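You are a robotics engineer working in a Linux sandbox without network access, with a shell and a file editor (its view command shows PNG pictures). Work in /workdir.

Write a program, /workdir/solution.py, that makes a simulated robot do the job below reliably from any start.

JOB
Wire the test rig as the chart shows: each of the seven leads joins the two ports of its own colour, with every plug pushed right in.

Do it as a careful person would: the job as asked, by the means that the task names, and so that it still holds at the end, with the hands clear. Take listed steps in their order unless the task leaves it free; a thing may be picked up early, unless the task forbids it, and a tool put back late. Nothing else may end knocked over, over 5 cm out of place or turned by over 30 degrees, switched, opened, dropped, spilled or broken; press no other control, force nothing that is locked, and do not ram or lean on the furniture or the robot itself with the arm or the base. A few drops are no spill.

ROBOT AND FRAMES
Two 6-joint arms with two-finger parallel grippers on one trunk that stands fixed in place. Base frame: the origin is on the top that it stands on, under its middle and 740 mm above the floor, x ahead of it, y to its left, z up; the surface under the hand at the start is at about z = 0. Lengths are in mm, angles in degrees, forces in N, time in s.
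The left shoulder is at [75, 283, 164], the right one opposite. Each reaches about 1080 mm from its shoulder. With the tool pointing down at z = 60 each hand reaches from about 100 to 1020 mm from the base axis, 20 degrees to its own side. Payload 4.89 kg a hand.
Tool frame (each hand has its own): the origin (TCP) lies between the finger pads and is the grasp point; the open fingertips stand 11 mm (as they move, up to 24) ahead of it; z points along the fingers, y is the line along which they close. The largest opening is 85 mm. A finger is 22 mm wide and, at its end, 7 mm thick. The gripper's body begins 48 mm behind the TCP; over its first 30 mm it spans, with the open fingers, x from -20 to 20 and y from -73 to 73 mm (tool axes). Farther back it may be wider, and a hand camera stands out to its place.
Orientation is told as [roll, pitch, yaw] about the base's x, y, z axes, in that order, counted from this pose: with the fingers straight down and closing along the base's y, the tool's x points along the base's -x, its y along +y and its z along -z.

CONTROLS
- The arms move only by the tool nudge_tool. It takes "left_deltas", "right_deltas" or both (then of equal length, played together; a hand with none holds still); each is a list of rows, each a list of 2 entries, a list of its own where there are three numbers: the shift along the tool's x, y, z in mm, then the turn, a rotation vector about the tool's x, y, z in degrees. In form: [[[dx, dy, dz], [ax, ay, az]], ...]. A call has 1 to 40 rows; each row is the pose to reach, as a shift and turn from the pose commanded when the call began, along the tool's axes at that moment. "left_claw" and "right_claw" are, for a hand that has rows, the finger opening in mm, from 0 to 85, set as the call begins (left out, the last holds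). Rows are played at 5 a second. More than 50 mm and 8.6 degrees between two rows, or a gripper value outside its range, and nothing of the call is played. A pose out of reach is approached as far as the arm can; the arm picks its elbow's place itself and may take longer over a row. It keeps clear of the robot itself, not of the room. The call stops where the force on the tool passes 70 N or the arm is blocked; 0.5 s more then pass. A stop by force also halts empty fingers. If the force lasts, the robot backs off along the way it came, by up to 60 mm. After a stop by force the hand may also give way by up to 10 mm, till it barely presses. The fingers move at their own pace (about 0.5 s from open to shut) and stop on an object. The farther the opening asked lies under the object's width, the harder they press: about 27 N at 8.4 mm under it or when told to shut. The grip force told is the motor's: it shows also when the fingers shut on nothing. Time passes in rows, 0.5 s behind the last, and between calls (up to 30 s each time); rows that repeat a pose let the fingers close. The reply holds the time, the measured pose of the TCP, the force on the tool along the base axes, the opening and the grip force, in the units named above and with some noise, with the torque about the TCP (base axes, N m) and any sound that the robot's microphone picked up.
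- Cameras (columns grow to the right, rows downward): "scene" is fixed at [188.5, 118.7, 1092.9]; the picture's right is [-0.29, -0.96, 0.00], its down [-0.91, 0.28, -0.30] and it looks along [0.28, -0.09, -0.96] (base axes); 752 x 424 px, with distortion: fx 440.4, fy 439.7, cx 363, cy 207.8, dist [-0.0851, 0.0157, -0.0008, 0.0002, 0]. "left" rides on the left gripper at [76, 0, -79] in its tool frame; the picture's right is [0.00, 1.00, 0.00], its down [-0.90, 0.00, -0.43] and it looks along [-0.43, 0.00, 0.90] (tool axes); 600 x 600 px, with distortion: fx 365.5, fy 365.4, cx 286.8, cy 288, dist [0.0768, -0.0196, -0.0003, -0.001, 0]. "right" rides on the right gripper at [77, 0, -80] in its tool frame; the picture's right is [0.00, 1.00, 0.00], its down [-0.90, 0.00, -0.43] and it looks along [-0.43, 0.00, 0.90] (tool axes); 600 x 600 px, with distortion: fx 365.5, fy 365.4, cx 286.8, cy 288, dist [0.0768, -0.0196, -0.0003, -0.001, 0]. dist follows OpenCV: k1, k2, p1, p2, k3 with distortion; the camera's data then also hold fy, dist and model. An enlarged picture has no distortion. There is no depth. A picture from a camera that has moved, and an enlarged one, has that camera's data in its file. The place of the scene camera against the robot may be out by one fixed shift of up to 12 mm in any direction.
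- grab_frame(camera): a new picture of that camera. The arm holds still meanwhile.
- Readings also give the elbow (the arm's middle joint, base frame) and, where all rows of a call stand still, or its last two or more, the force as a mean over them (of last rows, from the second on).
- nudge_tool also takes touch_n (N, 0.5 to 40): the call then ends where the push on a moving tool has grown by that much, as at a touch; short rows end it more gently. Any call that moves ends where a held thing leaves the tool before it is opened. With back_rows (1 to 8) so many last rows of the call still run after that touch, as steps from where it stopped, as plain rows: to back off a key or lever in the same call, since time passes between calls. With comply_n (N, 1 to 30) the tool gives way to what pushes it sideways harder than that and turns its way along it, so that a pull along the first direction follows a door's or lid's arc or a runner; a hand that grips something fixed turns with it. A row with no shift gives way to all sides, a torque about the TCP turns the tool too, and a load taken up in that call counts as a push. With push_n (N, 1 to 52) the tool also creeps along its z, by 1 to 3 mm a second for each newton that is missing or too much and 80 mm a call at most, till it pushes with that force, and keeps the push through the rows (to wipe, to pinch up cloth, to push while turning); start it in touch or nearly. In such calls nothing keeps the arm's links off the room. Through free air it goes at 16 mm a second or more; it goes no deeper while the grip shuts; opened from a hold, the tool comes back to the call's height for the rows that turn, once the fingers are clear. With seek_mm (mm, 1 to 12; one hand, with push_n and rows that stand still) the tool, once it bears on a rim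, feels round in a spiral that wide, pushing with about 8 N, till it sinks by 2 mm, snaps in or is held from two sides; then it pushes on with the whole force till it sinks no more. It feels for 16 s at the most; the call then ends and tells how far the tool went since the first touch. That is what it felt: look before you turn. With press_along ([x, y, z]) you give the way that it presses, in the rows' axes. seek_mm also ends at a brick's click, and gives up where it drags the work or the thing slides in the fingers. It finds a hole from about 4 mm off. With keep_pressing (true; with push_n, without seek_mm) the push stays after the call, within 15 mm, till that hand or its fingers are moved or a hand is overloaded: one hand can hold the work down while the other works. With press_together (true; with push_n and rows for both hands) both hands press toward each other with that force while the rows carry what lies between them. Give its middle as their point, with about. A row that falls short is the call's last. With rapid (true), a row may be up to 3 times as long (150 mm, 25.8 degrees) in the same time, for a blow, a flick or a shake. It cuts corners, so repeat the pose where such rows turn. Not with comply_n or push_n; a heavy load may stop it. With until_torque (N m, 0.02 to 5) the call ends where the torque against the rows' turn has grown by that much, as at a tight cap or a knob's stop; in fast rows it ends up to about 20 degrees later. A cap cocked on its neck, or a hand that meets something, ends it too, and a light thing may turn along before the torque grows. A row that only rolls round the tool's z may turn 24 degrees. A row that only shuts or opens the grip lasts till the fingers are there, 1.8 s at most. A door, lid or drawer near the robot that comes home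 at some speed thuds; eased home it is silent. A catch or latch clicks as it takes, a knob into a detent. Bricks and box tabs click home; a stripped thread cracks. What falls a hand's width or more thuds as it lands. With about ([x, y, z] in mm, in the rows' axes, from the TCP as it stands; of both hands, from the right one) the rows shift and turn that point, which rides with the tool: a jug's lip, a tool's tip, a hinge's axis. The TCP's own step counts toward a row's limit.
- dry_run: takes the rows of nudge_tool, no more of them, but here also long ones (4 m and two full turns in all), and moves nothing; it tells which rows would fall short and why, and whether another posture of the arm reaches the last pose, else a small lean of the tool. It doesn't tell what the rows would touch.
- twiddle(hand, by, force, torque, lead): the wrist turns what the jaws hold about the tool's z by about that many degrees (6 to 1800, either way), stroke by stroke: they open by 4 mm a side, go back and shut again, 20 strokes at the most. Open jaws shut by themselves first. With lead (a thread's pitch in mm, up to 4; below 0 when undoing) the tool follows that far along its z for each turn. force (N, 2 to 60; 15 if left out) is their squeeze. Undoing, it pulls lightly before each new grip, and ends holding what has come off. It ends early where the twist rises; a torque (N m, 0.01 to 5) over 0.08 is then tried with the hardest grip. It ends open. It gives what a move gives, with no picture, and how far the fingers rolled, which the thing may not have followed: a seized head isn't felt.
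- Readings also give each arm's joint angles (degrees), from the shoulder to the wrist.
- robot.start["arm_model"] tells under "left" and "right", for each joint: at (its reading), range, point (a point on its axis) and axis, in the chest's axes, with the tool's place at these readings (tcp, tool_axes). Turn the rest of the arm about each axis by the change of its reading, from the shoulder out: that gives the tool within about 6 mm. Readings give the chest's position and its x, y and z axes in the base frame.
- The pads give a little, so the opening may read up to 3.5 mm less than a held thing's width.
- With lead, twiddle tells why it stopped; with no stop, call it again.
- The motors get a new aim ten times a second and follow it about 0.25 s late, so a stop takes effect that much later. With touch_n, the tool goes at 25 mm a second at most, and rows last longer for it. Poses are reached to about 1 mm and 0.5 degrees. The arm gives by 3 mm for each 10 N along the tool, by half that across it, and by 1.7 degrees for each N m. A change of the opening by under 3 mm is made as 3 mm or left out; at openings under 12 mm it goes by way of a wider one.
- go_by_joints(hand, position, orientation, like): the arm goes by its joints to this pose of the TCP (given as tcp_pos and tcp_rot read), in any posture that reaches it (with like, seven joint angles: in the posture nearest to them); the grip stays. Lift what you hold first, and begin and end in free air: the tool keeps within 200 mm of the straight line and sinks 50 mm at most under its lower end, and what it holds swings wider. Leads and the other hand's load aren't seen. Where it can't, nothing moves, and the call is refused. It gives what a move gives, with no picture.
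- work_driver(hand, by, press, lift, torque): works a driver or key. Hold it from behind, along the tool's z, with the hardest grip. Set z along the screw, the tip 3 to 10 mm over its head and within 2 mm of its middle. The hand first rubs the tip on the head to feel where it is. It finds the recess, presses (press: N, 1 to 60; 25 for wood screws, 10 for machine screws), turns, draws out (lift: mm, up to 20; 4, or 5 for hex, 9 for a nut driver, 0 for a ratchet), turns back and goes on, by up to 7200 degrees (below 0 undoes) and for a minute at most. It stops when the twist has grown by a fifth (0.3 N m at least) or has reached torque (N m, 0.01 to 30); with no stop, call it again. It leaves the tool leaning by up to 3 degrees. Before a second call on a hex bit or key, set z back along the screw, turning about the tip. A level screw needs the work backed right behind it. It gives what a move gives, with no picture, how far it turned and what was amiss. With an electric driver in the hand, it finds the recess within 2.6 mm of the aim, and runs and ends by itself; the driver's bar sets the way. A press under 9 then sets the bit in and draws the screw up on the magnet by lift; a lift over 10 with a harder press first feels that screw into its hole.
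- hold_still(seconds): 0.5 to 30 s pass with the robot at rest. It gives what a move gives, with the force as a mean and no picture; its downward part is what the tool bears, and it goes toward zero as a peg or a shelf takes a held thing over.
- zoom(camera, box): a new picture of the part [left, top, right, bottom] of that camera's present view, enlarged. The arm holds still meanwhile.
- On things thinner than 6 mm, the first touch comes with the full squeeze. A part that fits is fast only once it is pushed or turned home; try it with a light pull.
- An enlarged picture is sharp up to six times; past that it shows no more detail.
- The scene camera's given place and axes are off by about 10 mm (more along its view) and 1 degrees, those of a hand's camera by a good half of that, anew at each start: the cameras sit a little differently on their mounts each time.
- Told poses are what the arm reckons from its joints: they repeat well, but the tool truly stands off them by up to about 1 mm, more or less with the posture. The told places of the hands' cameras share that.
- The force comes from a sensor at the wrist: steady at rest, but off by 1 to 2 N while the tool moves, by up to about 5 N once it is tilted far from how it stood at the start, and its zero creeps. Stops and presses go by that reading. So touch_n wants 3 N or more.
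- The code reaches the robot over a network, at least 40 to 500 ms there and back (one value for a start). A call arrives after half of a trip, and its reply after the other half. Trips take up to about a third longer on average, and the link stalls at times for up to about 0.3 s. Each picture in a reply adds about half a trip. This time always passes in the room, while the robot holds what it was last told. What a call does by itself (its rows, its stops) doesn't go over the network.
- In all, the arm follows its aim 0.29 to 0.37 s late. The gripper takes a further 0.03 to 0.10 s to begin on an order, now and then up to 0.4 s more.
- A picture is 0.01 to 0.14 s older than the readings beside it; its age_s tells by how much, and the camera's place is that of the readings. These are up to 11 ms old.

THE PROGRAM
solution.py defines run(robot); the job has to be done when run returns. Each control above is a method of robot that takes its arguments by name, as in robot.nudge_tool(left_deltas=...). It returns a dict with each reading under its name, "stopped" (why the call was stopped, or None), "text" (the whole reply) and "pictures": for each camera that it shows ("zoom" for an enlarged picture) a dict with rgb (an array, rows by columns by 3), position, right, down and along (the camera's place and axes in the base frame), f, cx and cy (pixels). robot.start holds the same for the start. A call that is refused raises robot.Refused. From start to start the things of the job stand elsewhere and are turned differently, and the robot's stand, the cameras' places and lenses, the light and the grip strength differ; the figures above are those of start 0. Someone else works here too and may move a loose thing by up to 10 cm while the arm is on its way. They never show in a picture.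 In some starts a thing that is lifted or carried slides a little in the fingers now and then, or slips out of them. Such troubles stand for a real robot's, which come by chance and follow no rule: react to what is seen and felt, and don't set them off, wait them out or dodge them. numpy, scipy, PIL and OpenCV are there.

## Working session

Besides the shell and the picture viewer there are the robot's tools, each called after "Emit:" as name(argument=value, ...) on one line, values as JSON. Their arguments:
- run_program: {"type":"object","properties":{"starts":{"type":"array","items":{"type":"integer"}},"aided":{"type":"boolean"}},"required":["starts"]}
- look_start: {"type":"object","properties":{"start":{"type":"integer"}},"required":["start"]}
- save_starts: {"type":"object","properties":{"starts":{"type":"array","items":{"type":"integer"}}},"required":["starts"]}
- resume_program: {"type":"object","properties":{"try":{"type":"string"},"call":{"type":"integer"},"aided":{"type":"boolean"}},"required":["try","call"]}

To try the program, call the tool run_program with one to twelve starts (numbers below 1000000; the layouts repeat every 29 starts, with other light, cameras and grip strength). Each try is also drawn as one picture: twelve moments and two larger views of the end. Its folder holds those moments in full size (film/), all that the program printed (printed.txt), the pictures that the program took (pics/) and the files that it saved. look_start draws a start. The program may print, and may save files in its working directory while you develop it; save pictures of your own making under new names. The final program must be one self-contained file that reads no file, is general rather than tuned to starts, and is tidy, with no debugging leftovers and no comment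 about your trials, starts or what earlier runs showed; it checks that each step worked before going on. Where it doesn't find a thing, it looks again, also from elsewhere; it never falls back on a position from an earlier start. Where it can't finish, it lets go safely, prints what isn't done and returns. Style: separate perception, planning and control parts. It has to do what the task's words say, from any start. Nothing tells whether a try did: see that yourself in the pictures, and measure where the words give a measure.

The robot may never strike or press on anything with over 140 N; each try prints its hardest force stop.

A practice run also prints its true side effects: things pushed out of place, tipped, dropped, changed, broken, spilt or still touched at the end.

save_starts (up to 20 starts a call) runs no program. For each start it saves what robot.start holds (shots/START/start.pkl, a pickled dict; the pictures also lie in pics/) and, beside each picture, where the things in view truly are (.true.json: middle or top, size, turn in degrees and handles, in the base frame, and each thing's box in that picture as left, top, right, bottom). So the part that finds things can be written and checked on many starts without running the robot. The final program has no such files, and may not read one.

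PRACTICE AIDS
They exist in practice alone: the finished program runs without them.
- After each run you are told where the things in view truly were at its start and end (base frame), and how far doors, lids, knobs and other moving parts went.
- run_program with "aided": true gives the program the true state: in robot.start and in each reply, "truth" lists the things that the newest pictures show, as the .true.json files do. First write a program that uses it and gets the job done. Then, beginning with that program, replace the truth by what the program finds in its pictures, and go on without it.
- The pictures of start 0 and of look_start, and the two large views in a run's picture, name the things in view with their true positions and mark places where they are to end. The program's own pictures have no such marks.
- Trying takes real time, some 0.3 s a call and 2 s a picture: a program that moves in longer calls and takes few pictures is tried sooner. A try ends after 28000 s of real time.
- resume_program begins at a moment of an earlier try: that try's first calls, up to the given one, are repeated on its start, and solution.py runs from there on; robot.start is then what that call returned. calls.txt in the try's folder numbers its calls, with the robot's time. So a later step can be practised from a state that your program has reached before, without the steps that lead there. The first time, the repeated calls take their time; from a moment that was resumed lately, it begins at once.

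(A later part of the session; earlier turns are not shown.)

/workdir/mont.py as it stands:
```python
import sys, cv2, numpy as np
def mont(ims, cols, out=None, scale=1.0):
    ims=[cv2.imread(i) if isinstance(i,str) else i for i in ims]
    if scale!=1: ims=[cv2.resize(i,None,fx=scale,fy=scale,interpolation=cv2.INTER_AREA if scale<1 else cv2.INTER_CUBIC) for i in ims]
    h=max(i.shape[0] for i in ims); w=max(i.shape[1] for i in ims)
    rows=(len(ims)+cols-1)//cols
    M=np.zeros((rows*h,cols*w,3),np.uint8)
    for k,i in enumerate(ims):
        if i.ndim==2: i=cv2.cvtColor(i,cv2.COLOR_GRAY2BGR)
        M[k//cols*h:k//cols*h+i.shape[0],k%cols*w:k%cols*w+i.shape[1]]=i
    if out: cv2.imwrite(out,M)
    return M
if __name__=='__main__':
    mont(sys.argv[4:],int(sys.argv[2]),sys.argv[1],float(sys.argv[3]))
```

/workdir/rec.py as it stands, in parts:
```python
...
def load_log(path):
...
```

View /workdir/start0/pics/000_scene.png

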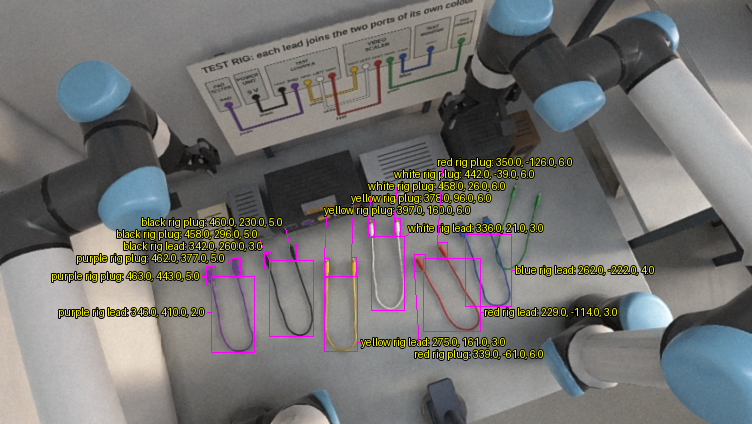

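```bash
cd /workdir && ls runs/ | tail -8; cat runs/020_start0/notes.txt; cat rec.py; cat t11.py; cat stops.py
```

```text
014_start18
015_start18
016_start18
017_start18
018_start18
019_start18
020_start0
020_start17
  81 cal [('left', 0.22, -0.05, []), ('right', 0.21, 0.56, [])]
  90 STEP t97 black [472.6 296.6] yaw 2 sc 0.77 -> 297 tilt 12 open 20 cost 0.8 sb 19 entry [0. 0.]
  95   fit [-0.6 -0.6 -0. ] [-1.  -0.7] q0.63
  99   grip z 1.2 w 10.0 26.5
 100   fit [-0.1 -0.7 -0. ] [-0.8  0.2] q0.59
 104   again 0.59 [ 1.4  0.1 -0.8] [ 0.6 -0.3] 0.59 
 106   SEEK [-0.7  1.2 -0.3] stopped in row 3 (left hand): it sank and bears again, or is held from two sides; the commanded pose is now the measured one
 107   start 3.8 [-3.5  1.8  0.8]
 109   push [20, 16] over 0.6 [-15.9   2.7   0.9] ['snap'] 
 120 STEP t149 black [474.9 229.9] yaw 2 sc 0.73 -> 213 tilt 12 open 20 cost 0.8 sb 19 entry [0. 0.]
 125   fit [-0.3 -0.2 -0. ] [-0.8  0.5] q0.62
 129   grip z 1.3 w 10.0 26.7
 130   fit [-0.1  0.  -0. ] [-0.8  0.4] q0.59
 134   again 0.56 [ 0.7 -0.4 -0.7] [0.1 0.3] 0.56 
 135   start 2.9 [-7.7  1.1  1.4]
 136   push [14] over -0.5 [-13.6   2.6   2.3] ['snap'] 
 147 STEP t193 red [ 363.3 -124.7] yaw 10 sc 0.90 -> -102 tilt 12 open 21 cost 0.8 sb 19 entry [0. 0.]
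 153   fit [1.6 1.  0.6] [0.  0.5] q0.61
 157   grip z 1.3 w 11.2 27.0
 158   fit [-0.4  0.4  0.2] [0.4 0.1] q0.63
 163   again 0.63 [ 1.  -0.  -0.3] [0.3 0.2] 0.63 
 164   start 2.7 [-7.5 -1.3  0.7]
 166   push [22, 17] over 0.4 [-17.4  -1.2   3.7] ['snap'] 
 177 STEP t247 yellow [410.5 154.2] yaw -17 sc 0.90 -> 129 tilt 12 open 21 cost 0.8 sb 19 entry [0. 0.]
 182   fit [-0.4  0.7  0.1] [0.2 0.3] q0.66
 186   grip z 1.0 w 11.2 26.6
 187   fit [ 0.1 -0.5  0.1] [0.4 0. ] q0.62
 191   again 0.62 [ 1.3 -0.4 -0.9] [0.4 0.1] 0.62 
 192   start 3.6 [-5.3 -0.3  0.7]
 193   push [12] over 1.0 [-11.6   2.    3.2] ['snap'] 
 204 STEP t293 purple [477.1 375.8] yaw -0 sc 0.95 -> 171 tilt 12 open 26 cost 0.8 sb 19 entry [0. 0.]
 209   fit [-1.   0.2 -0. ] [-1.5 -0.2] q0.54
 213   grip z 0.9 w 16.0 26.9
 214   fit [-0.2 -0.8 -0. ] [-1.5 -0.2] q0.48
 218   again 0.45 [ 3.4  0.  -2.3] [1.7 0.1] 0.54 SLID
 222   start 3.5 [-3.6 -0.7 -1.9]
 224   push [12, 13] over 2.2 [-13.    0.5  -0.9] ['snap'] 
 235 STEP t351 white [471.4  21.1] yaw -12 sc 0.75 -> 89 tilt 12 open 21 cost 0.8 sb 19 entry [0. 0.]
 240   fit [-0.3  0.4  0.2] [ 0.4 -0.9] q0.60
 244   grip z 0.9 w 11.2 26.8
 245   fit [ 0.  -0.4  0. ] [0.4 0.2] q0.58
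 252   again 0.57 [-0.2 -0.1  0.2] [0.3 0.1] 0.58 
 253   start 3.1 [-5.9  0.1  0.8]
 254   push [10] over 0.4 [-10.1  -0.2   2. ] ['snap'] 
 265 STEP t399 purple [473.3 444.7] yaw 51 sc 0.97 ('SHIFT', array([-20.,  20.,   0.])) tilt 20 open 26 cost 31.3 sb 32 entry [-2.4  9.7]
 273   grip z 1.0 w 16.0 26.2
 287 STEP t441 purple [453.  459.7] yaw 58 sc 0.96 -> 384 tilt 12 open 26 cost 1.2 sb 22 entry [0. 0.]
 292   fit [-0.3 -0.4 -0. ] [-1.3 -0.8] q0.57
 296   grip z 0.6 w 16.0 26.9
 297   fit [-0.5 -1.1 -0. ] [-1.2 -0.4] q0.50
 301   again 0.47 [ 4.3  0.1 -2.8] [1.3 0.3] 0.57 SLID
 306   start 2.7 [-8.5 -0.7  1.9]
 312   push [27, 31, 33, 33, 33, 34] over 5.1 [-33.6   3.9  -2.5] [] NOSNAP
 316   port purple 384 [-2.   0.8  0.5] [ 1.8 -2.2] q0.32
 325 STEP t501 green [ 448.5 -367.7] yaw -38 sc 0.91 -> -143 tilt 12 open 19 cost 1.3 sb 22 entry [0. 0.]
 331   fit [0.6 0.6 0.6] [-0.7  0.3] q0.56
 335   grip z 1.2 w 9.2 27.1
 336   fit [0.2 0.  0. ] [-0.6 -0.4] q0.63
 343   again 0.64 [ 1.   0.2 -0.6] [0.6 0.1] 0.65 
 344   start 3.7 [-4.4 -2.4 -0.9]
 346   push [14, 14] over 0.9 [-14.5  -2.9   0.1] ['snap'] 
 357 STEP t560 white [456.1 -46.7] yaw -23 sc 0.76 -> -63 tilt 12 open 21 cost 0.8 sb 19 entry [0. 0.]
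 362   fit [0.1 0.2 0.2] [ 0.5 -0.4] q0.61
 366   grip z 1.0 w 11.2 26.6
 367   fit [ 0.2 -0.5 -0.1] [0.4 0.1] q0.60
 372   again 0.55 [-0.4 -0.  -0.1] [ 0. -0.] 0.55 
 373   start 3.8 [-4.5  1.5  0.1]
 375   push [12, 15] over 1.7 [-14.9   2.5   1.6] ['snap'] 
 386 STEP t606 blue [ 387.5 -259.1] yaw -9 sc 0.93 -> -281 tilt 12 open 30 cost 1.2 sb 22 entry [0. 0.]
 392   fit [1.2 1.  0.6] [-1.2  0.1] q0.58
 396   grip z 0.8 w 20.1 27.1
 397   fit [0.2 0.3 0. ] [-0.9  0.3] q0.57
 401   again 0.55 [ 3.1 -0.1 -1.8] [ 2.3 -0.3] 0.66 SLID
 405   start 2.7 [-10.6  -0.6  -0.6]
 410   push [8, 6, 1, 33, 37] over 4.8 [-36.6  -1.7   7.6] [] NOSNAP
 414   port blue -281 [-3.1  0.  -0.5] [-2.1  0.1] q0.64
 418   push [12] over -0.6 [-11.8   0.2   0.4] ['snap'] 
 422   port blue -281 [ 0.1 -0.1 -0.3] [-1.3 -0.7] q0.65
 431 STEP t678 green [ 408.8 -416.9] yaw -72 sc 0.90 -> -388 tilt 12 open 19 cost 1.5 sb 22 entry [0. 0.]
 437   fit [ 0.6 -0.5  0.6] [-3.1 -0.7] q0.54
 441   grip z 1.3 w 9.2 26.9
 442   fit [-0.2  0.2 -0. ] [-3.4  0.2] q0.57
 446   again 0.62 [ 0.5 -0.  -0.5] [ 0.6 -0.5] 0.62 
 447   start 3.9 [-4.8  0.7 -1. ]
 452   push [22, 26, 28, 30, 25] over 5.6 [-24.8  -1.    0.4] ['snap'] 
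 463 STEP t731 yellow [422.5  48.2] yaw -29 sc 0.87 -> -23 tilt 12 open 21 cost 1.2 sb 19 entry [0. 0.]
 468   fit [-0.4  0.2  0.1] [0.4 0.5] q0.59
 472   grip z 1.1 w 11.2 26.8
 473   fit [ 0.4 -0.1  0.1] [0.5 0.3] q0.51
 480   again 0.59 [ 0.9 -0.3 -0.9] [ 0.4 -0. ] 0.6 
 481   start 3.0 [-6.1  2.7  1.2]
 484   push [20, 17, 22] over 1.9 [-21.7   3.1   3.6] ['snap'] 
 495 STEP t783 red [358.    7.4] yaw 67 sc 0.85 -> 50 tilt 12 open 21 cost 2.9 sb 19 entry [-13.4  -0.8]
 501   fit [ 1.7 -0.   0.8] [ 0.4 -0.5] q0.56
 505   grip z 1.2 w 11.2 26.7
 506   fit [-0.4  0.   0.1] [ 0.6 -0.6] q0.56
 513   again 0.6 [ 1.9 -0.1 -1.2] [0.8 0.4] 0.62 
 514   start 2.9 [-6.  -2.2  0.8]
 516   push [18, 14] over 1.4 [-13.9  -4.    2.1] ['snap'] 
 527 STEP t837 blue [ 422.  -159.1] yaw 35 sc 0.89 -> -186 tilt 12 open 30 cost 4.5 sb 22 entry [-16.3  13. ]
 533   fit [1.1 0.1 0.6] [-0.5 -1.2] q0.55
 537   grip z 0.7 w 20.1 27.2
 538   fit [-0.1  0.4 -0. ] [-1.2  0.5] q0.51
 543   again 0.54 [ 3.2 -0.2 -1.8] [ 2.3 -0.1] 0.63 SLID
 547   start 3.8 [-3.3 -0.8 -0.8]
 550   push [16, 16, 21] over 2.7 [-21.3  -1.6   0.6] ['snap'] 
 561 STEP t892 purple [499.3 381.3] yaw 37 sc 0.72 ('SHIFT', array([-80.,  20.,   0.])) tilt 0 open 17 cost 40.9 sb 66 entry [-18.5   7.5]
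 569   grip z 0.8 w 3.6 26.6
 582 STEP t930 purple [417.5 401.3] yaw 48 sc 0.95 -> 384 tilt 12 open 26 cost 0.8 sb 19 entry [0. 0.]
 587   fit [ 0.6 -0.2 -0. ] [-1.2 -0.7] q0.55
 591   grip z 0.7 w 16.0 26.8
 592   fit [-0.6  0.7  0. ] [0.1 0.9] q0.46
 596   again 0.41 [ 4.7 -1.  -2.6] [ 2.1 -0.3] 0.57 SLID
 601   start 4.5 [-1.4  0.5 -4.8]
 606   push [15, 20, 20, 29, 31] over 4.8 [-31.2   2.    2.1] ['snap'] 
 610   port green -388 [-0.1 -0.1  0.1] [-0.5 -0.8] q0.61
 612   port blue -281 [-0.5 -0.2 -0.2] [-0.3  0.5] q0.66
 614   port blue -186 [ 0.9 -0.  -0.8] [-3.4 -0.5] q0.60
 616   port green -143 [ 0.2 -0.1  0.1] [-0.5  0. ] q0.58
 618   port red -102 [-0.  -0.3  0.3] [ 0.9 -0.4] q0.66
 621   port white -63 [0.4 0.  0.5] [ 0.7 -0.4] q0.62
 623   port yellow -23 [1.9 0.3 0. ] [-0.  -2.3] q0.64
 626   port red 50 [ 0.4 -0.1  0.2] [-0.   0.3] q0.61
 629   port white 89 [-0.1 -0.3  0.7] [1.3 0.7] q0.63
 631   port yellow 129 [0.2 0.1 0.4] [ 0.3 -0.1] q0.70
 633   port purple 171 [-0.3  0.2 -0.3] [-0.9 -2.3] q0.65
 635   port black 213 [-0.8 -0.4  0.1] [ 0.  -0.3] q0.57
 637   port black 297 [-0.3 -0.3  0. ] [ 0.1 -0.1] q0.56
 639   port purple 384 [ 1.7 -0.4 -0.2] [-1.9  0.4] q0.55
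import pickle as _pk, cv2 as _cv
class Rec:
    """dev only: logs every reply"""
    def __init__(s,robot,name='log.pkl'):
        s._r=robot; s.start=robot.start; s.Refused=robot.Refused; s._f=open(name,'wb'); s._put('start',{},robot.start)
    def _put(s,n,kw,r):
        q=dict(r); q['pictures']={c:{**p,'rgb':_cv.imencode('.png',p['rgb'])[1].tobytes()} for c,p in r.get('pictures',{}).items()}
        _pk.dump((n,kw,q),s._f); s._f.flush()
    def __getattr__(s,n):
        f=getattr(s._r,n)
        def g(**kw):
            r=f(**kw); s._put(n,kw,r); return r
        return g
def load_log(path):
    import numpy as np
    out=[]
    with open(path,'rb') as f:
        while True:
            try: n,kw,r=_pk.load(f)
            except EOFError: break
            for p in r['pictures'].values(): p['rgb']=_cv.imdecode(np.frombuffer(p['rgb'],np.uint8),1)
            out.append((n,kw,r))
    return out
import sys,pickle,time
from core import *
from rec import load_log
from mont import mont
np.set_printoptions(precision=1,suppress=True,linewidth=200)
COL={'purple':(200,60,160),'black':(0,0,0),'yellow':(0,220,240),'white':(255,255,255),'red':(0,0,230),'blue':(230,80,0),'green':(0,170,0)}
class FakeRobot:
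    def __init__(s,start): s.start=start
def setup(d):
    L=load_log(d+'/log.pkl'); cal=pickle.load(open(d+'/cal.pkl','rb')); filled=set()
    hands=[Hand(FakeRobot(L[0][2]),s,filled) for s in SERVES]
    for h in hands:
        h.map.mount=cal[h.side][0]; h.map.ports=[Port(c,p,[0]*n) for c,p,n in cal[h.side][1]]; h.map.face_x=float(np.median([p.place[0] for p in h.map.ports]))
    return L,hands,Job(hands,filled)
def table_at(L,hands,upto,n=6):
    views=[]
    for i in [i for i in range(min(upto+1,len(L))) if L[i][0]=='grab_frame'][-n:]:
        h=[h for h in hands if h.side==L[i][1]['camera']][0]
        h.reply=[L[j][2] for j in range(i) if L[j][0]=='nudge_tool'][-1]; views.append(h.view_of(L[i][2]['pictures'][h.side]))
    face=hands[0].map.face_x
    return Table(views,(face-340.,hands[1].room.end()-190.),(face-10.,hands[0].room.end()+190.)),views
def photo(views,hands,k=0.7,y0=None,half=540):
    face=hands[0].map.face_x; mid=hands[0].room.end()-385 if y0 is None else y0
    g=plane_grid([face+25,mid+half,4],-AHEAD,-LEFT,np.arange(0,300,k),np.arange(0,2*half,k))
    out=np.zeros(g.shape,np.uint8); best=np.full(g.shape[:2],1e9)
    for v in views:
        im,ins=v.sample(g); o=np.abs(g[...,1]-v.place[1]); b=ins&(o<best); best[b]=o[b]; out[b]=im[b]
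    return np.ascontiguousarray(out[...,::-1]),g,lambda p:(int((mid+half-p[1])/k),int((face+25-p[0])/k))
def rect(im,P,c,yaw,a,b,col):
    cv2.polylines(im,[np.array([P(c+x*heading(yaw)+y*heading(yaw+90)) for x,y in((a[0],b[0]),(a[0],b[1]),(a[1],b[1]),(a[1],b[0]))])],True,col,1)
def draw_step(im,P,s):
    h=s.hold
    for sg in(-1,1): rect(im,P,h.point,h.yaw,(-11,11),(sg*h.opening/2,sg*(h.opening/2+7)),(255,255,0))
    rect(im,P,h.point+h.entry,h.yaw,(-11,11),(-7,7),(255,0,255))
    if s.goal: cv2.arrowedLine(im,P(h.point),P(s.goal.point),(0,128,255),1)
if __name__=='__main__':
    d=sys.argv[1]; L,hands,job=setup(d); n=int(sys.argv[3]) if len(sys.argv)>3 else 6
    t=time.time(); T,views=table_at(L,hands,int(sys.argv[2]),n); print('table %.1fs'%(time.time()-t))
    im,g,P=photo(views,hands); ims=[im]
    for c in KINDS:
        pl=T.plugs(c); print(c,['%.2f'%p.score for p in pl])
        for p in pl[:2]:
            if p.score<0.45: continue
            t=time.time(); pn=Planner(job.hand_for[c].room,T,p,[]); s=pn.insertion(job.hand_for[c].map.of_colour(c)[0]); t1=time.time()-t; sh=pn.shift()
            print('  ',p.front,'%.0f'%p.yaw,s and (round(s.cost,1),s.hold.tilt,s.hold.entry),sh and (round(sh.cost,1),sh.hold.tilt,sh.goal.point-sh.hold.point),'%.1f %.1f'%(t1,time.time()-t))
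            if s: draw_step(im,P,s)
            if sh and (not s or s.cost>10): draw_step(im,P,sh)
    N=T.surroundings(Plug('red',np.array([hands[0].map.face_x-100,hands[0].room.end()-385,900.]),0),560) if 0 else T.surroundings(Plug('red',np.array([50,hands[0].room.end()-385,5.]),0),560)
    ims.append((np.dstack([N.hanging.read(g),N.lying.read(g),N.lying.read(g)*0])*255).astype(np.uint8))
    mont(ims,1,'v/a.png')
import sys
from rec import load_log
import numpy as np
for d in sys.argv[1:]:
    L=load_log(d+'/log.pkl')
    for i,(n,kw,r) in enumerate(L):
        s=r.get('stopped') or ''
        if (s and 'as much as was asked' not in s and 'sank' not in s) or 'out of reach' in r.get('text',''):
            side='left' if 'left hand' in (s or r['text']) else 'right'
            print(d[5:],i,(s or 'OUT OF REACH '+str([v for k,v in r.items() if 'reach' in k]))[:130],r[side+'_tcp_pos'],r[side+'_tcp_rot'],r[side+'_gripper_width'],[k for k in kw if 'deltas' not in k])
```

```bash
cd /workdir && cat exp5.py | head -40; python3 - <<'E'
import pickle,numpy as np
np.set_printoptions(precision=2,suppress=True)
c=pickle.load(open('runs/020_start0/cal.pkl','rb'))
for s in c:
    print(s,c[s][0])
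    for p in c[s][1]: print('  ',p)
E
python3 stops.py runs/020_start0 runs/020_start17; cat t7.py; cat t9.py
```

```text
def run(robot):
    np.set_printoptions(precision=1,suppress=True,linewidth=200)
    s=robot.start; side=min(('left','right'),key=lambda k:s[k+'_tcp_pos'][2])
    h=Hand(robot,side); p0,A=h.pose()
    mouth=np.array([460.6,-43.5,42.1])
    def show(t):
        p,a=h.pose()
        print(t,p-p0,A@turn_between(A,a),h.force,np.array(h.reply[side+'_moment'])*1000+np.cross(p-mouth,h.force),h.sounds)
    show('0')
    h.move((h.aim+[19.5,0,0],h.aim_axes),step=2); show('push')
    b,B=h.aim.copy(),h.aim_axes.copy()
    for rv,d in [((0,0,0),(0,0,0)),((0,-1,0),(0,0,0)),((0,-2,0),(0,0,0)),((0,0,0),(0,0,0)),((0,1,0),(0,0,0)),((0,2,0),(0,0,0)),((0,0,0),(0,0,0)),((0,0,1.5),(0,0,0)),((0,0,-1.5),(0,0,0)),((0,0,0),(0,0,1)),((0,0,0),(0,0,-1)),((0,0,0),(0,1,0)),((0,0,0),(0,-1,0))]:
        R=turn(rv); m=mouth+[4,0,0]
        h.move(*[(m+R@(b-m)+d,R@B)]*2); show(str(rv)+str(d))
        if h.sounds: break
left [  5.83  -5.63 -14.95  -0.04  -0.5   -0.12]
   ('red', array([509.96,  49.19,  41.72]), 9)
   ('white', array([509.85,  89.21,  41.82]), 14)
   ('yellow', array([510.05, 129.2 ,  41.75]), 13)
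   ('purple', array([510.  , 171.17,  41.8 ]), 13)
   ('black', array([509.93, 213.22,  41.92]), 13)
   ('black', array([509.96, 297.32,  41.99]), 12)
   ('purple', array([509.82, 384.28,  41.99]), 10)
   ('white', array([509.17, -62.8 ,  42.14]), 5)
   ('yellow', array([509.41, -22.92,  42.08]), 5)
   ('green', array([ 509.3 , -143.72,   42.22]), 2)
   ('red', array([ 509.37, -102.79,   42.17]), 3)
   ('blue', array([ 509.7 , -186.8 ,   41.88]), 1)
right [ 0.29  1.68  5.4   0.67  0.33 -0.07]
   ('green', array([ 510.03, -387.74,   42.71]), 7)
   ('blue', array([ 510.23, -280.79,   42.56]), 11)
   ('green', array([ 510.24, -142.89,   42.48]), 13)
   ('red', array([ 510.25, -101.84,   42.48]), 12)
   ('white', array([509.97, -61.84,  42.53]), 8)
   ('blue', array([ 510.17, -185.89,   42.52]), 12)
   ('yellow', array([510.25, -21.85,  42.55]), 3)
   ('red', array([509.9 ,  50.16,  42.76]), 4)
   ('white', array([509.82,  90.04,  42.72]), 4)
   ('yellow', array([509.89, 130.  ,  42.8 ]), 2)
   ('purple', array([509.94, 171.89,  42.75]), 2)
   ('black', array([510.27, 214.08,  42.29]), 1)
020_start0 406 stopped in row 5 (right hand): the force on the tool passed its limit at 84 N (the readings are from after the stop); the commande [476.3, -280.9, 68.7] [0.0, -11.7, 0.3] 20.1 []
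020_start0 407 stopped in row 7 (right hand): the force on the tool passed its limit at 75 N (the readings are from after the stop); the commande [478.6, -281.2, 65.9] [-0.3, -14.0, 0.2] 20.1 []
020_start0 408 stopped in row 8 (right hand): the force on the tool passed its limit at 70 N (the readings are from after the stop); the commande [480.3, -281.2, 65.9] [0.0, -14.7, 0.1] 20.1 []
020_start17 14 OUT OF REACH ["row 4 (row 4: the arm would meet the robot's body; short by 13.0 mm and 6.0 degrees)", "row 4 (row 4: the arm would [312.6, 224.6, 132.7] [-0.6, -37.8, 6.3] 85.3 ['left_claw', 'right_claw']
020_start17 17 OUT OF REACH ["row 1 (row 1: the arm would meet the robot's body; short by 14.0 mm and 8.0 degrees)", "row 1 (row 1: the arm would [312.6, 224.6, 132.6] [-0.6, -37.7, 6.4] 85.3 ['left_claw', 'right_claw']
020_start17 20 OUT OF REACH ["row 1 (row 1: the arm would meet the robot's body; short by 16.0 mm and 7.0 degrees)", "row 1 (row 1: the arm would [312.6, 224.6, 132.6] [-0.6, -37.7, 6.4] 85.3 ['left_claw', 'right_claw']
020_start17 385 stopped in row 4 (right hand): the force on the tool passed its limit at 119 N (the readings are from after the stop); the command [375.8, -281.2, 69.2] [-0.1, -12.5, -0.3] 19.9 []
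020_start17 386 stopped in row 7 (right hand): the force on the tool passed its limit at 91 N (the readings are from after the stop); the commande [377.6, -280.8, 68.2] [0.0, -11.9, -0.1] 19.9 []
020_start17 389 stopped in row 2 (right hand): the force on the tool passed its limit at 101 N (the readings are from after the stop); the command [389.1, -281.4, 69.5] [0.0, -13.6, 0.0] 27.9 ['right_claw']
020_start17 520 stopped in row 5 (right hand): the force on the tool passed its limit at 91 N (the readings are from after the stop); the commande [375.3, -281.2, 68.9] [0.2, -11.9, -0.3] 19.9 []
020_start17 748 OUT OF REACH ["row 7 (row 7: the arm would meet the robot's body; short by 6.0 mm and 1.0 degrees)"] [338.0, 301.0, 85.1] [-0.1, -22.1, 17.4] 16.0 ['touch_n']
020_start17 898 stopped in row 5 (right hand): the force on the tool passed its limit at 70 N (the readings are from after the stop); the commande [374.1, -281.2, 67.0] [0.1, -11.1, -0.1] 19.9 []
020_start17 899 stopped in row 4 (right hand): the force on the tool passed its limit at 105 N (the readings are from after the stop); the command [375.0, -281.2, 67.4] [0.4, -11.7, -0.1] 19.9 []
020_start17 900 stopped in row 5 (right hand): the force on the tool passed its limit at 102 N (the readings are from after the stop); the command [376.0, -281.2, 67.0] [0.5, -12.4, -0.1] 19.9 []
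020_start17 901 stopped in row 6 (right hand): the force on the tool passed its limit at 79 N (the readings are from after the stop); the commande [378.1, -281.2, 67.8] [0.3, -12.3, -0.1] 19.9 []
import sys,pickle,time
from core import *
from mont import mont
np.set_printoptions(precision=1,suppress=True,linewidth=200)
def mk(d):
    v=View.__new__(View); v.__dict__.update(d); return v
def overlay(v,kind,f,a):
    im=np.ascontiguousarray(v.rgb[...,::-1]); im=(255*(im/255.)**0.7).astype(np.uint8)
    P,_=plug_edges(v,kind,f,a)
    for p in v.project(f+P@a.T): cv2.circle(im,tuple(np.round(p*4).astype(int)),3,(255,255,0),-1,shift=2)
    return im
ang=lambda a:(np.degrees(np.arcsin(a[2,0])),np.degrees(np.arctan2(a[1,0],a[0,0])))
if __name__=='__main__':
  ims={}
  for run in sys.argv[1:]:
    N=pickle.load(open(run+'/notes.pkl','rb'))
    for i,n in enumerate(N[:13]):
        c,f0,yaw=n['plug']; k=KINDS[c]; t=time.time()
        v=mk(n['close'][0]); f1,a1,q1=fit_lying_plug(v,k,f0,turn([0,0,yaw]),(2,2,0.05,2,4),0.0); I=[overlay(v,k,f1,a1)]
        v=mk(n['shut'][0]); P,A=n['shut'][1]; l=A.T@(f1-P); l[1]=0; ty=np.degrees(np.arctan2(-A[1,0],-A[0,0]))
        a=turn([0,0,ty-ang(a1)[1]])@a1
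        f2,a2,q2=fit_lying_plug(v,k,P+A@l,a,(1.5,1,0.05,2,1),0.0); I.append(overlay(v,k,f2,a2))
        l2=A.T@(f2-P); r2=A.T@a2
        v=mk(n['port'][0]); P,A=n['port'][1]
        f3,a3,q3=fit_plug(v,k,P+A@l2,A@r2,(2,0.7,0.05,3,1)); I.append(overlay(v,k,f3,a3))
        print(i,c[:3],'close',f1-f0,np.array(ang(a1))-[0,yaw],'%.2f'%q1,'shut',a2.T@(n['shut'][1][1]@(l2-l)),np.array(ang(a2))-[0,ty],'%.2f'%q2,'port',a3.T@(f3-P-A@l2),np.array(ang(a3))-ang(A@r2),'%.2f'%q3,'tip',f3+a3[:,0]*k.pin_length-n['port'][0 if 0 else slice(None)] if 0 else '','%.1fs'%(time.time()-t))
        ims.setdefault(c,I)
  mont([ims[c][j][60:540,150:450] for j in range(3) for c in ('purple','black','white','green','blue','red')],6,'v/a.png',0.9)
import sys,pickle,time
import core
from core import *
from t7 import mk,ang
from mont import mont
np.set_printoptions(precision=2,suppress=True,linewidth=200)
# dims: w,h,body,boot,b0,b1,cham,pinw,pinh,pinl,taper,collar,colw,round
def parts(d,flat):
    w,h,body,boot,b0,b1,ch,pw,ph,pl,tp,col,cw,r=d
    def section(x,width,height,fl=False,r=r):
        a=np.radians(np.arange(0,360,15)+7.5); y,z=np.cos(a),np.sin(a)
        if fl: return np.column_stack([np.full(24,x),np.sign(y)*(width/2-r)+r*y,np.sign(z)*(height/2-r)+r*z])
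        return np.column_stack([np.full(24,x),y*width/2,z*height/2])
    if not flat: h=w; ph=pw
    rear=-body-boot
    B=[section(x,w-i,h-i,flat) for x,i in((-body+ch,0),(-body,2*ch),(-col-ch,0),(-col,2*ch))]
    C=[section(x,cw,cw) for x in(-col,0.0)]
    return [[section(x,4,4) for x in(rear-25,rear)],[section(rear,b0,b0),section(-body,b1,b1)],B]+[C]*bool(col)+[[section(0,pw,ph,flat,0.3),section(pl-tp,pw,ph,flat,0.3),section(pl,pw-tp,ph-tp,flat,0.3)]]
N=[n for run in ('012_start0','012_start18') for n in pickle.load(open(f'runs/{run}/notes.pkl','rb'))[:13]]
groups={'purple':[0,17],'black':[1,19],'phono':[3,7,14,18,21,11],'green':[5,13],'blue':[9,16]}
g=sys.argv[1]; data=[]
for i in groups[g]:
    n=N[i]; c,f0,yaw=n['plug']; k=KINDS[c]
    v=mk(n['close'][0]); f1,a1,_=fit_lying_plug(v,k,f0,turn([0,0,yaw]),(2,2,0.05,0.01,4),0.0); data.append([v,f1,a1])
    v=mk(n['shut'][0]); P,A=n['shut'][1]; l=A.T@(f1-P); l[1]=0; ty=np.degrees(np.arctan2(-A[1,0],-A[0,0]))
    f2,a2,_=fit_lying_plug(v,k,P+A@l,turn([0,0,ty]),(1.5,1,0.05,0.01,1),0.0); data.append([v,f2,a2])
for D in data:
    im=cv2.GaussianBlur(np.log(D[0].rgb.astype(np.float32)+20),(0,0),2.0); D.append([cv2.Sobel(im,-1,*o)/8 for o in((1,0),(0,1))])
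d=np.array([k.width,k.height,28,9,5.2,7.6,1.0,k.pin_width,k.pin_height,k.pin_length,0.8,k.collar,k.width-.5,1.0])
def q(D,P,Nn,f,a):
    px=D[0].project(f+P@a.T).astype(np.float32)[:,None]; s=D[0].focal[0]/np.linalg.norm(f-D[0].place)
    gx,gy=(cv2.remap(S,px,None,cv2.INTER_LINEAR)[:,0] for S in D[3]); e=np.linalg.norm(gx*Nn[:,:1]+gy*Nn[:,1:],axis=1)*s
    return np.mean(e/(e+.5))
from scipy.optimize import minimize
def total(d,keep=False):
    core.plug_parts=lambda kind:parts(d,k.flat); t=0
    for D in data:
        f=D[1].copy(); f[2]=(d[1] if k.flat else d[0])/2
        P,Nn=plug_edges(D[0],k,f,D[2]); best=(q(D,P,Nn,f,D[2]),f,D[2])
        for dx in(-.4,-.2,.2,.4):
            ff=f+D[2][:,0]*dx; best=max(best,(q(D,P,Nn,ff,D[2]),ff,D[2]),key=lambda b:b[0])
        if keep:
            r=minimize(lambda c:-q(D,P,Nn,*nudged(best[1],D[2],np.array([c[0],c[1],0,0,c[2]]))),np.zeros(3),method='Nelder-Mead',options=dict(initial_simplex=np.vstack([np.zeros(3),np.eye(3)*.2]),maxfev=60))
            D[1],D[2]=nudged(best[1],D[2],np.array([r.x[0],r.x[1],0,0,r.x[2]]))
        t+=best[0]
    return t/len(data)
idx=[0,2,3,4,5,6,7,9,10]+([1,8,13] if k.flat else [])+([11,12] if k.collar else [])
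for step in(1.0,0.5,0.5,0.25,0.25,0.12):
    total(d,True); cur=total(d)
    for j in idx:
        for s in(step,-step):
            e=d.copy(); e[j]+=s
            if j==2: e[3]-=s
            if e[j]<0: continue
            t=total(e)
            if t>cur: cur,d=t,e; break
print(g,'%.3f'%cur,dict(zip('w h body boot b0 b1 ch pw ph pl tp col cw r'.split(),d.round(2).tolist())))
```

```bash
cd /workdir && cat runs/020_start17/notes.txt | cut -c1-170 | awk 'NR<=260' | grep -v "^ *[0-9]*   port" | head -190
```

```text
  81 cal [('left', 0.21, 0.02, []), ('right', 0.2, 0.32, [])]
  90 STEP t126 blue [ 230.2 -257.9] yaw -15 sc 0.90 ('SHIFT', array([80., 60.,  0.])) tilt -10 open 30 cost 25.0 sb 16 entry [0. 0.]
  99   grip z 0.7 w 19.9 37.6
 113 STEP t179 red [ 336.4 -121.1] yaw -10 sc 0.93 -> -103 tilt 12 open 21 cost 0.8 sb 19 entry [0. 0.]
 119   fit [-0.2 -0.5  0.4] [0.1 0.1] q0.61
 123   grip z 1.5 w 11.1 37.8
 124   fit [ 0.3 -0.6  0.2] [0.4 0.3] q0.61
 128   again 0.62 [ 1.4  0.3 -1. ] [0.8 0.1] 0.63 
 129   start 3.4 [-6.8 -1.5  0.9]
 130   push [14] over -0.5 [-14.4  -1.2   3.6] ['snap'] 
 141 STEP t235 black [291.5 204.2] yaw 0 sc 0.85 -> 299 tilt 8 open 20 cost 1.8 sb 19 entry [0. 0.]
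 146   fit [ 0.1 -0.5  0. ] [-1.3  0.2] q0.59
 150   grip z 1.1 w 10.1 37.3
 151   fit [0.4 0.8 0. ] [-1.  -0.2] q0.59
 158   again 0.62 [ 0.9 -0.1 -0.7] [0.5 0.3] 0.63 
 159   start 2.8 [-8.1 -1.7 -0.8]
 160   push [12] over 0.1 [-12.1   0.3   2.2] ['snap'] 
 171 STEP t296 black [284.3 113.7] yaw -41 sc 0.86 -> 214 tilt 12 open 20 cost 2.1 sb 19 entry [-2.6 -3. ]
 176   fit [ 0.3 -0.7  0. ] [-1.   0.4] q0.63
 180   grip z 1.2 w 10.5 38.1
 181   fit [1.2 0.1 0. ] [-0.9  0.1] q0.58
 188   again 0.61 [ 2.   0.4 -1. ] [ 0.9 -0.2] 0.6 
 189   start 3.0 [-9.  -2.8  1.4]
 191   push [14, 16] over 0.5 [-16.2  -1.3   1.5] ['snap'] 
 202 STEP t359 red [378.2 -51.6] yaw -10 sc 0.92 -> 49 tilt 12 open 21 cost 0.8 sb 19 entry [0. 0.]
 208   fit [ 0.6 -0.7  0.5] [0.3 0.5] q0.61
 212   grip z 1.5 w 11.5 37.5
 213   fit [ 0.4 -0.8  0.1] [0.5 0.3] q0.65
 217   again 0.64 [ 1.1  0.3 -0.9] [0.6 0.1] 0.66 
 218   start 3.3 [-6.4 -2.7  1.4]
 220   push [15, 15] over 1.5 [-15.   -1.5   0.4] ['snap'] 
 231 STEP t419 yellow [376.8  82.7] yaw -5 sc 0.92 -> -21 tilt 12 open 21 cost 0.8 sb 19 entry [0. 0.]
 236   fit [-0.3 -0.2  0.1] [ 0.2 -0. ] q0.68
 240   grip z 1.1 w 11.5 37.8
 241   fit [0.4 0.6 0.1] [ 0.5 -0. ] q0.68
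 247   again 0.63 [ 1.6  0.5 -1. ] [0.4 0.1] 0.64 
 248   start 2.8 [-6.8  0.7 -1.1]
 250   push [19, 16] over 0.9 [-16.1   1.7   0.2] ['snap'] 
 261 STEP t479 white [283.   94.9] yaw 34 sc 0.81 -> 91 tilt 12 open 21 cost 1.8 sb 19 entry [7.2 0.1]
 266   fit [ 1.5 -0.3  0.4] [0.7 0.7] q0.60
 270   grip z 1.2 w 11.1 37.3
 271   fit [-0.4  1.1  0. ] [0.7 0. ] q0.61
 278   again 0.59 [-0.  -0.2 -0.4] [0.1 0.1] 0.6 
 279   start 3.3 [-6.4  1.1  0.7]
 281   push [16, 16] over 1.6 [-15.8   3.2   2.5] ['snap'] 
 292 STEP t540 yellow [393.1 187.5] yaw -0 sc 0.77 ('SHIFT', array([-30., -30.,   0.])) tilt 20 open 21 cost 31.3 sb 32 entry [-12.    0.1]
 300   grip z 4.6 w 2.7 32.8
 313 STEP t581 yellow [366.1 160.3] yaw -6 sc 0.89 -> 131 tilt 12 open 21 cost 1.4 sb 19 entry [0.4 4. ]
 318   fit [0.1 0.1 0.1] [0.1 0.6] q0.65
 322   grip z 1.2 w 11.1 37.3
 323   fit [-0.2  1.   0.1] [0.4 0.4] q0.65
 330   again 0.62 [ 1.5 -0.  -1.4] [0.6 0. ] 0.65 
 331   start 3.0 [-8.4  2.   1.5]
 333   push [22, 17] over 1.3 [-17.2   1.5   2.5] ['snap'] 
 344 STEP t638 white [349.4  60.9] yaw 30 sc 0.78 -> -61 tilt 12 open 21 cost 2.5 sb 19 entry [-5.9 10.4]
 349   fit [ 4.4 -2.6  0. ] [-0.3  9.7] q0.34
 349  ! take no plug lies there
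 349  ! plug_in no plug lies there
 362 STEP t674 blue [ 310.5 -191.7] yaw 9 sc 0.94 -> -282 tilt 12 open 30 cost 1.2 sb 22 entry [0. 0.]
 368   fit [ 0.4 -1.4  0.3] [-1.1 -1.1] q0.54
 372   grip z 0.6 w 19.9 37.2
 373   fit [ 0.1 -0.5  0. ] [-0.9  0.3] q0.50
 380   again 0.48 [ 4.  -0.3 -3. ] [ 2.2 -0.1] 0.62 SLID
 384   start 2.9 [-7.3 -1.8 -0.8]
 388   push [3, 1, 36, 45] over -0.1 [-44.6  -2.6  13.3] [] NOSNAP
 401 STEP t748 blue [ 292.5 -129.2] yaw 45 sc 0.91 -> -187 tilt 12 open 30 cost 3.2 sb 22 entry [ 8.4 -8.5]
 407   fit [ 0.8 -0.6  0.3] [-0.5  0. ] q0.54
 411   grip z 0.8 w 19.9 37.9
 412   fit [ 0.3 -0.6  0. ] [-0.2  0.1] q0.51
 419   again 0.39 [ 3.   0.1 -1.9] [5.8 0.7] 0.58 SLID
 421   start 2.6 [-7.9 -1.2  1.7]
 424   push [15, 21, 16] over 3.3 [-16.2  -1.    1. ] ['snap'] 
 435 STEP t813 purple [384.8 388.3] yaw -1 sc 0.88 -> 172 tilt 4 open 26 cost 4.1 sb 22 entry [-6.   0.1]
 440   fit [-0.  -0.3  0. ] [-1.2 -0.7] q0.54
 444   grip z 1.0 w 16.0 37.9
 445   fit [-0.5  0.6 -0. ] [-1.6 -0.2] q0.50
 452   again 0.45 [ 3.4  0.2 -1.6] [1.7 0.1] 0.5 
 454   SEEK [-1.5 -0.3 -0.6] stopped in row 3 (left hand): it sank and bears again, or is held from two sides; the commanded pose is now the measured one
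 455   start 3.9 [-4.3 -0.7  1. ]
 456   push [13] over -0.6 [-12.9  -0.8   1.9] ['snap'] 
 467 STEP t887 green [ 377.6 -302.6] yaw 3 sc 0.89 -> -144 tilt 8 open 19 cost 5.2 sb 28 entry [0. 0.]
 473   fit [ 0.1 -0.8  0.3] [-0.8 -0.2] q0.57
 477   grip z 1.6 w 9.2 38.1
 478   fit [ 0.5 -0.1  0. ] [-0.7  0.5] q0.65
 485   again 0.58 [ 0.4 -0.3  0.9] [ 3.1 -0.6] 0.64 
 486   start 4.3 [-4.6 -0.8 -1.2]
 487   push [13] over 0.2 [-12.8  -1.3   1.9] ['snap'] 
 498 STEP t950 blue [ 399.9 -278.5] yaw -0 sc 0.69 -> -282 tilt 12 open 30 cost 4.9 sb 22 entry [-17.9  16.1]
 504   fit [ 1.4 -0.5  0.3] [-0.6  0.3] q0.59
 508   grip z 1.0 w 19.9 38.3
 509   fit [-0.2 -0.2 -0. ] [-0.7  0.4] q0.56
 516   again 0.49 [ 4.2 -0.3 -2.3] [ 1.8 -0. ] 0.62 SLID
 519   start 3.4 [-1.1 -1.  -0.2]
 523   push [4, 38, 41, 44] over -0.9 [-44.1  -0.5  18.7] [] NOSNAP
 532   push [1, 4] over 5.5 [-4.2  0.3  1.3] [] NOSNAP
 542   push [7, 13, 17] over 4.6 [-16.7  -1.8  -3.4] [] NOSNAP
 551   push [1, 5] over 5.1 [-4.6 -2.1  0.7] [] NOSNAP
 564 STEP t1075 blue [ 398.8 -290.4] yaw -14 sc 0.72 -> -282 tilt 12 open 30 cost 4.6 sb 22 entry [-15.6 -12.5]
 568  ! reach_in stopped in row 9 (right hand): the force on the tool changed by as much as was asked; the 
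 568  ! take stopped in row 9 (right hand): the force on the tool changed by as much as was asked; the 
 568  ! plug_in stopped in row 9 (right hand): the force on the tool changed by as much as was asked; the 
 577   push [1, 5] over 4.4 [-5.4 -0.8  0.1] [] NOSNAP
 586   push [1, 6] over 4.6 [-5.6 -0.8 -0.3] [] NOSNAP
 595   push [1, 4] over 4.6 [-4.3 -1.7  0.1] [] NOSNAP
 608 STEP t1158 green [ 371.3 -364.9] yaw -40 sc 0.89 -> -389 tilt 8 open 19 cost 6.8 sb 28 entry [ -0.6 -10. ]
 614   fit [ 0.2 -0.7  0.3] [-0.9 -0.2] q0.58
 618   grip z 1.3 w 9.2 37.4
 619   fit [ 0.  -0.7 -0. ] [-0.9 -0.1] q0.62
 625   again 0.63 [ 1.3 -0.2 -0.5] [ 0.7 -0.1] 0.63 
 626   start 3.5 [-7.  -2.3  1.4]
 631   push [25, 26, 24, 25, 27] over 5.2 [-26.8  -2.8   0.3] [] NOSNAP
 642   push [25, 25, 25, 18] over 5.9 [-17.5  -1.9   0.1] ['snap'] 
 655 STEP t1244 white [367.6  46.9] yaw 27 sc 0.55 -> -61 tilt 12 open 21 cost 16.2 sb 19 entry [-14.3  15.2]
 660   fit [1.6 1.2 0. ] [-0.1  0.3] q0.07
 660  ! take no plug lies there
 660  ! plug_in no plug lies there
 673 STEP t1277 purple [378.7 450. ] yaw 51 sc 0.97 ('SHIFT', array([  0., -60.,   0.])) tilt 0 open 17 cost 45.2 sb 74 entry [-9.  8.]
 681   grip z 1.3 w 3.1 37.8
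 694 STEP t1319 purple [378.6 389.4] yaw 49 sc 0.96 ('SHIFT', array([-20., -50.,   0.])) tilt 0 open 17 cost 43.1 sb 66 entry [-5.5  5.8]
 702   grip z 0.9 w 3.1 37.8
 715 STEP t1359 purple [361.9 336.1] yaw 42 sc 0.93 ('SHIFT', array([  0., -80.,   0.])) tilt 0 open 17 cost 43.7 sb 50 entry [-4.7 -3.8]
 723   grip z 1.1 w 3.1 37.3
 736 STEP t1401 purple [365.1 254.4] yaw 29 sc 0.95 -> 386 tilt 22 open 26 cost 3.2 sb 22 entry [0. 0.]
 741   fit [ 0.  -0.5  0. ] [-1.1 -0.2] q0.52
 745   grip z 1.0 w 16.0 37.8
 746   fit [0.6 0.4 0. ] [-0.9 -0.9] q0.51
 753  ! plug_in the pose is out of reach
 764 STEP t1457 purple [365.9 254.5] yaw 23 sc 0.94 -> 386 tilt 12 open 26 cost 16.5 sb 28 entry [0. 0.]
 769   fit [-0.2  0.2  0. ] [-1.4  0.6] q0.55
 773   grip z 0.8 w 16.0 37.1
 774   fit [0.6 0.9 0. ] [-1.  -0.9] q0.52
 778   again 0.46 [ 2.7 -0.3 -2.5] [2.3 1. ] 0.56 SLID
 781   start 4.3 [-4.  -0.1 -1.9]
 783   push [15, 14] over 3.0 [-14.5  -0.1   1.1] ['snap'] 
 794 STEP t1516 white [404.1  11.9] yaw 1 sc 0.59 ('SHIFT', array([-60.,  60.,   0.])) tilt 10 open 17 cost 45.2 sb 50 entry [-24.6 -19.3]
 800  ! grip a finger landed on something
 800  ! shift_plug a finger landed on something
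 811 no step
 820 no step
 831   push [6, 10, 15] over 5.3 [-15.4  -1.5  -1.5] [] NOSNAP
 840   push [2, 5] over 4.9 [-5.1 -0.1 -0.4] [] NOSNAP
 880 STEP t1669 blue [ 398.8 -290.6] yaw -15 sc 0.72 -> -282 tilt 12 open 30 cost 19.3 sb 28 entry [-19.5  -3. ]
 886   fit [-0.8 -0.6  0.3] [-1.   0.7] q0.58
 890   grip z 0.7 w 19.9 38.2
 891   fit [ 0.7 -0.6  0. ] [-0.7  0.4] q0.55
 895   again 0.51 [ 3.9  0.2 -2.6] [ 2.1 -0. ] 0.61 SLID
 897   start 3.6 [-5.4 -1.3 -2.7]
 901   push [1, 10, 6, 2] over 5.2 [-2.3 -0.2 -0.1] ['snap'] 
 912 no step
 921 no step
 930 no step
 939 no step
 980 no step
 989 no step
 998 no step
```

```bash
cd /workdir && cat > calls.py <<'E'
import sys
from rec import load_log
import numpy as np
np.set_printoptions(precision=2,suppress=True,linewidth=200)
L=load_log(sys.argv[1]+'/log.pkl')
for rng in sys.argv[2:]:
    a,b=map(int,rng.split('-'))
    for i in range(a,b+1):
        n,kw,r=L[i]
        if n!='nudge_tool': print(i,n,kw if n!='dry_run' else ''); continue
        for side in ('left','right'):
            if side+'_deltas' in kw:
                print(i,'t%.1f'%r['time_s'],side[0],len(kw[side+'_deltas']),r[side+'_tcp_pos'],r[side+'_tcp_rot'],'F',r[side+'_contact_force'],'M',r[side+'_moment'],'w',r[side+'_gripper_width'],{k:v for k,v in kw.items() if 'deltas' not in k},r.get('heard',''),(r['stopped'] or '')[11:60])
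E
python3 calls.py runs/020_start0 443-454 343-347; python3 calls.py runs/020_start17 622-645
```

```text
443 t702.1 r 9 [400.5, -392.4, 84.6] [-0.1, -12.2, -72.8] F [-0.2, -0.6, -0.7] M [0.09, -0.02, -0.01] w 9.2 {'touch_n': 7.0}  
444 t704.9 r 10 [437.2, -387.8, 84.5] [0.3, -15.8, -0.7] F [-1.0, -1.3, -0.9] M [0.17, -0.14, 0.04] w 9.2 {'touch_n': 8.0}  
445 t707.0 r 5 [461.3, -387.9, 62.8] [0.3, -15.8, -0.8] F [-1.1, -1.6, 0.0] M [0.2, -0.13, 0.07] w 9.2 {'touch_n': 8.0}  
446 zoom {'camera': 'right', 'box': [197, 304, 365, 471]}
447 t710.3 r 9 [472.9, -387.5, 62.6] [0.0, -15.3, -0.6] F [-4.8, 0.7, -1.0] M [0.14, -0.05, 0.07] w 9.2 {'touch_n': 12.0}  
448 t712.9 r 9 [479.8, -387.4, 62.0] [-0.2, -14.4, -0.7] F [-22.3, -1.9, 1.1] M [0.17, 0.23, 0.02] w 9.2 {}  
449 t714.1 r 2 [481.5, -387.5, 61.8] [-0.2, -14.1, -0.7] F [-25.7, -2.1, 2.1] M [0.21, 0.37, 0.02] w 9.2 {}  
450 t715.4 r 2 [482.7, -387.3, 61.6] [-0.1, -14.0, -0.7] F [-28.1, -1.1, 3.0] M [0.16, 0.45, 0.02] w 9.2 {}  
451 t716.6 r 2 [484.2, -387.3, 61.4] [-0.2, -13.8, -0.7] F [-30.5, -2.8, 3.9] M [0.09, 0.48, -0.04] w 9.2 {}  
452 t717.8 r 2 [488.6, -387.5, 61.4] [-0.1, -13.9, -0.6] F [-24.8, -1.0, 0.4] M [0.1, 0.43, 0.03] w 9.2 {} snap 
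453 t719.1 r 2 [488.8, -387.5, 61.4] [-0.1, -15.5, -0.6] F [-0.4, -1.0, -0.7] M [0.13, -0.05, 0.03] w 17.2 {'right_claw': 17.2}  
454 t721.9 r 4 [482.5, -387.9, 111.6] [-0.1, -15.5, -0.6] F [-0.8, -0.6, -1.3] M [0.06, -0.14, 0.0] w 17.2 {'touch_n': 10.0}  
343 zoom {'camera': 'right', 'box': [197, 304, 364, 471]}
344 t543.7 r 9 [473.7, -143.1, 64.3] [0.1, -12.3, 0.1] F [-4.4, -2.4, -0.9] M [0.09, -0.08, -0.03] w 9.2 {'touch_n': 12.0}  
345 t546.1 r 8 [482.6, -142.9, 63.6] [0.1, -11.6, 0.2] F [-13.6, -2.8, -0.3] M [0.13, 0.21, -0.03] w 9.2 {}  
346 t547.4 r 2 [484.7, -142.8, 63.8] [0.1, -11.6, 0.2] F [-14.5, -2.9, 0.1] M [0.12, 0.24, -0.01] w 9.2 {} snap 
347 t548.6 r 2 [484.8, -141.9, 63.7] [-0.2, -12.5, 0.3] F [0.0, -1.0, -0.6] M [0.15, 0.01, 0.04] w 17.2 {'right_claw': 17.2}  
622 t1191.0 r 5 [357.3, -388.0, 62.9] [0.1, -8.9, -0.2] F [-1.0, -1.1, 0.5] M [0.13, -0.13, 0.04] w 9.2 {'touch_n': 8.0}  
623 t1192.4 r 1 [357.5, -388.1, 64.1] [0.0, -9.0, -0.2] F [-1.4, -1.2, 0.4] M [0.15, -0.19, 0.04] w 9.2 {}  
624 t1193.8 r 1 [357.4, -387.9, 63.2] [0.0, -8.9, -0.2] F [-1.7, -1.1, 0.5] M [0.13, -0.22, 0.04] w 9.2 {}  
625 zoom {'camera': 'right', 'box': [201, 332, 359, 490]}
626 t1197.7 r 9 [368.6, -387.9, 63.1] [0.0, -8.7, -0.3] F [-7.0, -2.3, 1.4] M [0.12, -0.06, -0.02] w 9.2 {'touch_n': 12.0}  
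627 t1200.8 r 9 [375.7, -387.9, 62.3] [0.0, -7.5, -0.4] F [-25.2, -4.3, 3.9] M [0.07, 0.29, -0.09] w 9.2 {}  
628 t1202.2 r 2 [378.0, -387.9, 62.1] [0.0, -7.5, -0.4] F [-25.6, -2.8, 3.0] M [0.09, 0.27, -0.09] w 9.2 {}  
629 t1203.8 r 2 [380.8, -387.9, 61.7] [0.0, -7.6, -0.4] F [-23.9, -2.7, 2.3] M [0.05, 0.24, -0.05] w 9.2 {}  
630 t1205.2 r 2 [382.8, -388.0, 61.6] [0.0, -7.4, -0.3] F [-24.9, -4.0, 0.4] M [0.05, 0.32, -0.04] w 9.2 {}  
631 t1206.8 r 2 [384.4, -387.8, 61.0] [0.0, -7.3, -0.4] F [-26.8, -2.8, 0.3] M [0.05, 0.28, -0.05] w 9.2 {}  
632 t1208.3 r 2 [384.4, -387.6, 60.9] [-0.2, -8.9, 0.1] F [-0.5, -1.2, 0.4] M [0.15, -0.06, 0.04] w 17.2 {'right_claw': 17.2}  
633 t1211.4 r 4 [378.2, -388.2, 111.7] [-0.2, -8.9, 0.1] F [-0.8, -1.1, -0.4] M [0.14, -0.12, 0.03] w 17.2 {'touch_n': 10.0}  
634 t1213.0 r 2 [378.9, -388.5, 88.3] [0.0, -16.8, 0.1] F [-1.0, -0.7, 0.6] M [0.08, -0.12, 0.07] w 23.1 {'right_claw': 23.0}  
635 zoom {'camera': 'right', 'box': [201, 250, 361, 411]}
636 t1216.4 r 6 [375.2, -388.4, 63.7] [0.1, -17.3, 0.1] F [-0.8, -0.8, 0.2] M [0.08, -0.09, 0.07] w 18.1 {'touch_n': 6.0, 'right_claw': 18.0}  
637 t1218.1 r 2 [375.2, -388.5, 63.7] [0.1, -17.2, 0.0] F [-0.7, -1.5, 0.7] M [0.1, -0.05, 0.05] w 9.2 {'right_claw': 0.0}  
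638 t1219.5 r 1 [375.2, -388.5, 63.7] [0.1, -17.2, 0.0] F [-0.6, -1.4, 0.8] M [0.1, -0.03, 0.05] w 9.2 {'touch_n': 10.0}  
639 t1221.6 r 5 [376.1, -388.1, 62.8] [0.1, -15.8, 0.0] F [-24.6, -1.5, 3.8] M [0.1, 0.38, 0.03] w 9.2 {}  
640 t1223.2 r 2 [378.7, -388.2, 62.3] [0.1, -15.7, -0.1] F [-25.0, -2.4, 3.5] M [0.07, 0.38, -0.02] w 9.2 {}  
641 t1224.7 r 2 [380.8, -388.1, 61.9] [0.1, -15.8, -0.1] F [-25.2, -2.4, 3.7] M [0.08, 0.35, -0.02] w 9.2 {}  
642 t1226.2 r 2 [385.3, -388.1, 61.9] [0.1, -16.0, 0.0] F [-17.5, -1.9, 0.1] M [0.09, 0.33, 0.04] w 9.2 {} snap 
643 t1227.8 r 2 [386.2, -387.4, 62.0] [-0.2, -17.1, 0.1] F [-0.9, -1.1, 0.8] M [0.13, -0.09, 0.08] w 17.2 {'right_claw': 17.2}  
644 t1230.9 r 4 [380.2, -387.5, 111.5] [-0.2, -17.1, 0.1] F [-1.2, -0.8, -0.4] M [0.08, -0.18, 0.04] w 17.2 {'touch_n': 10.0}  
645 t1232.9 r 1 [379.7, -388.6, 87.5] [-0.1, -16.9, -0.3] F [-1.2, -0.6, 0.6] M [0.06, -0.13, 0.07] w 23.1 {'right_claw': 23.0}  
```

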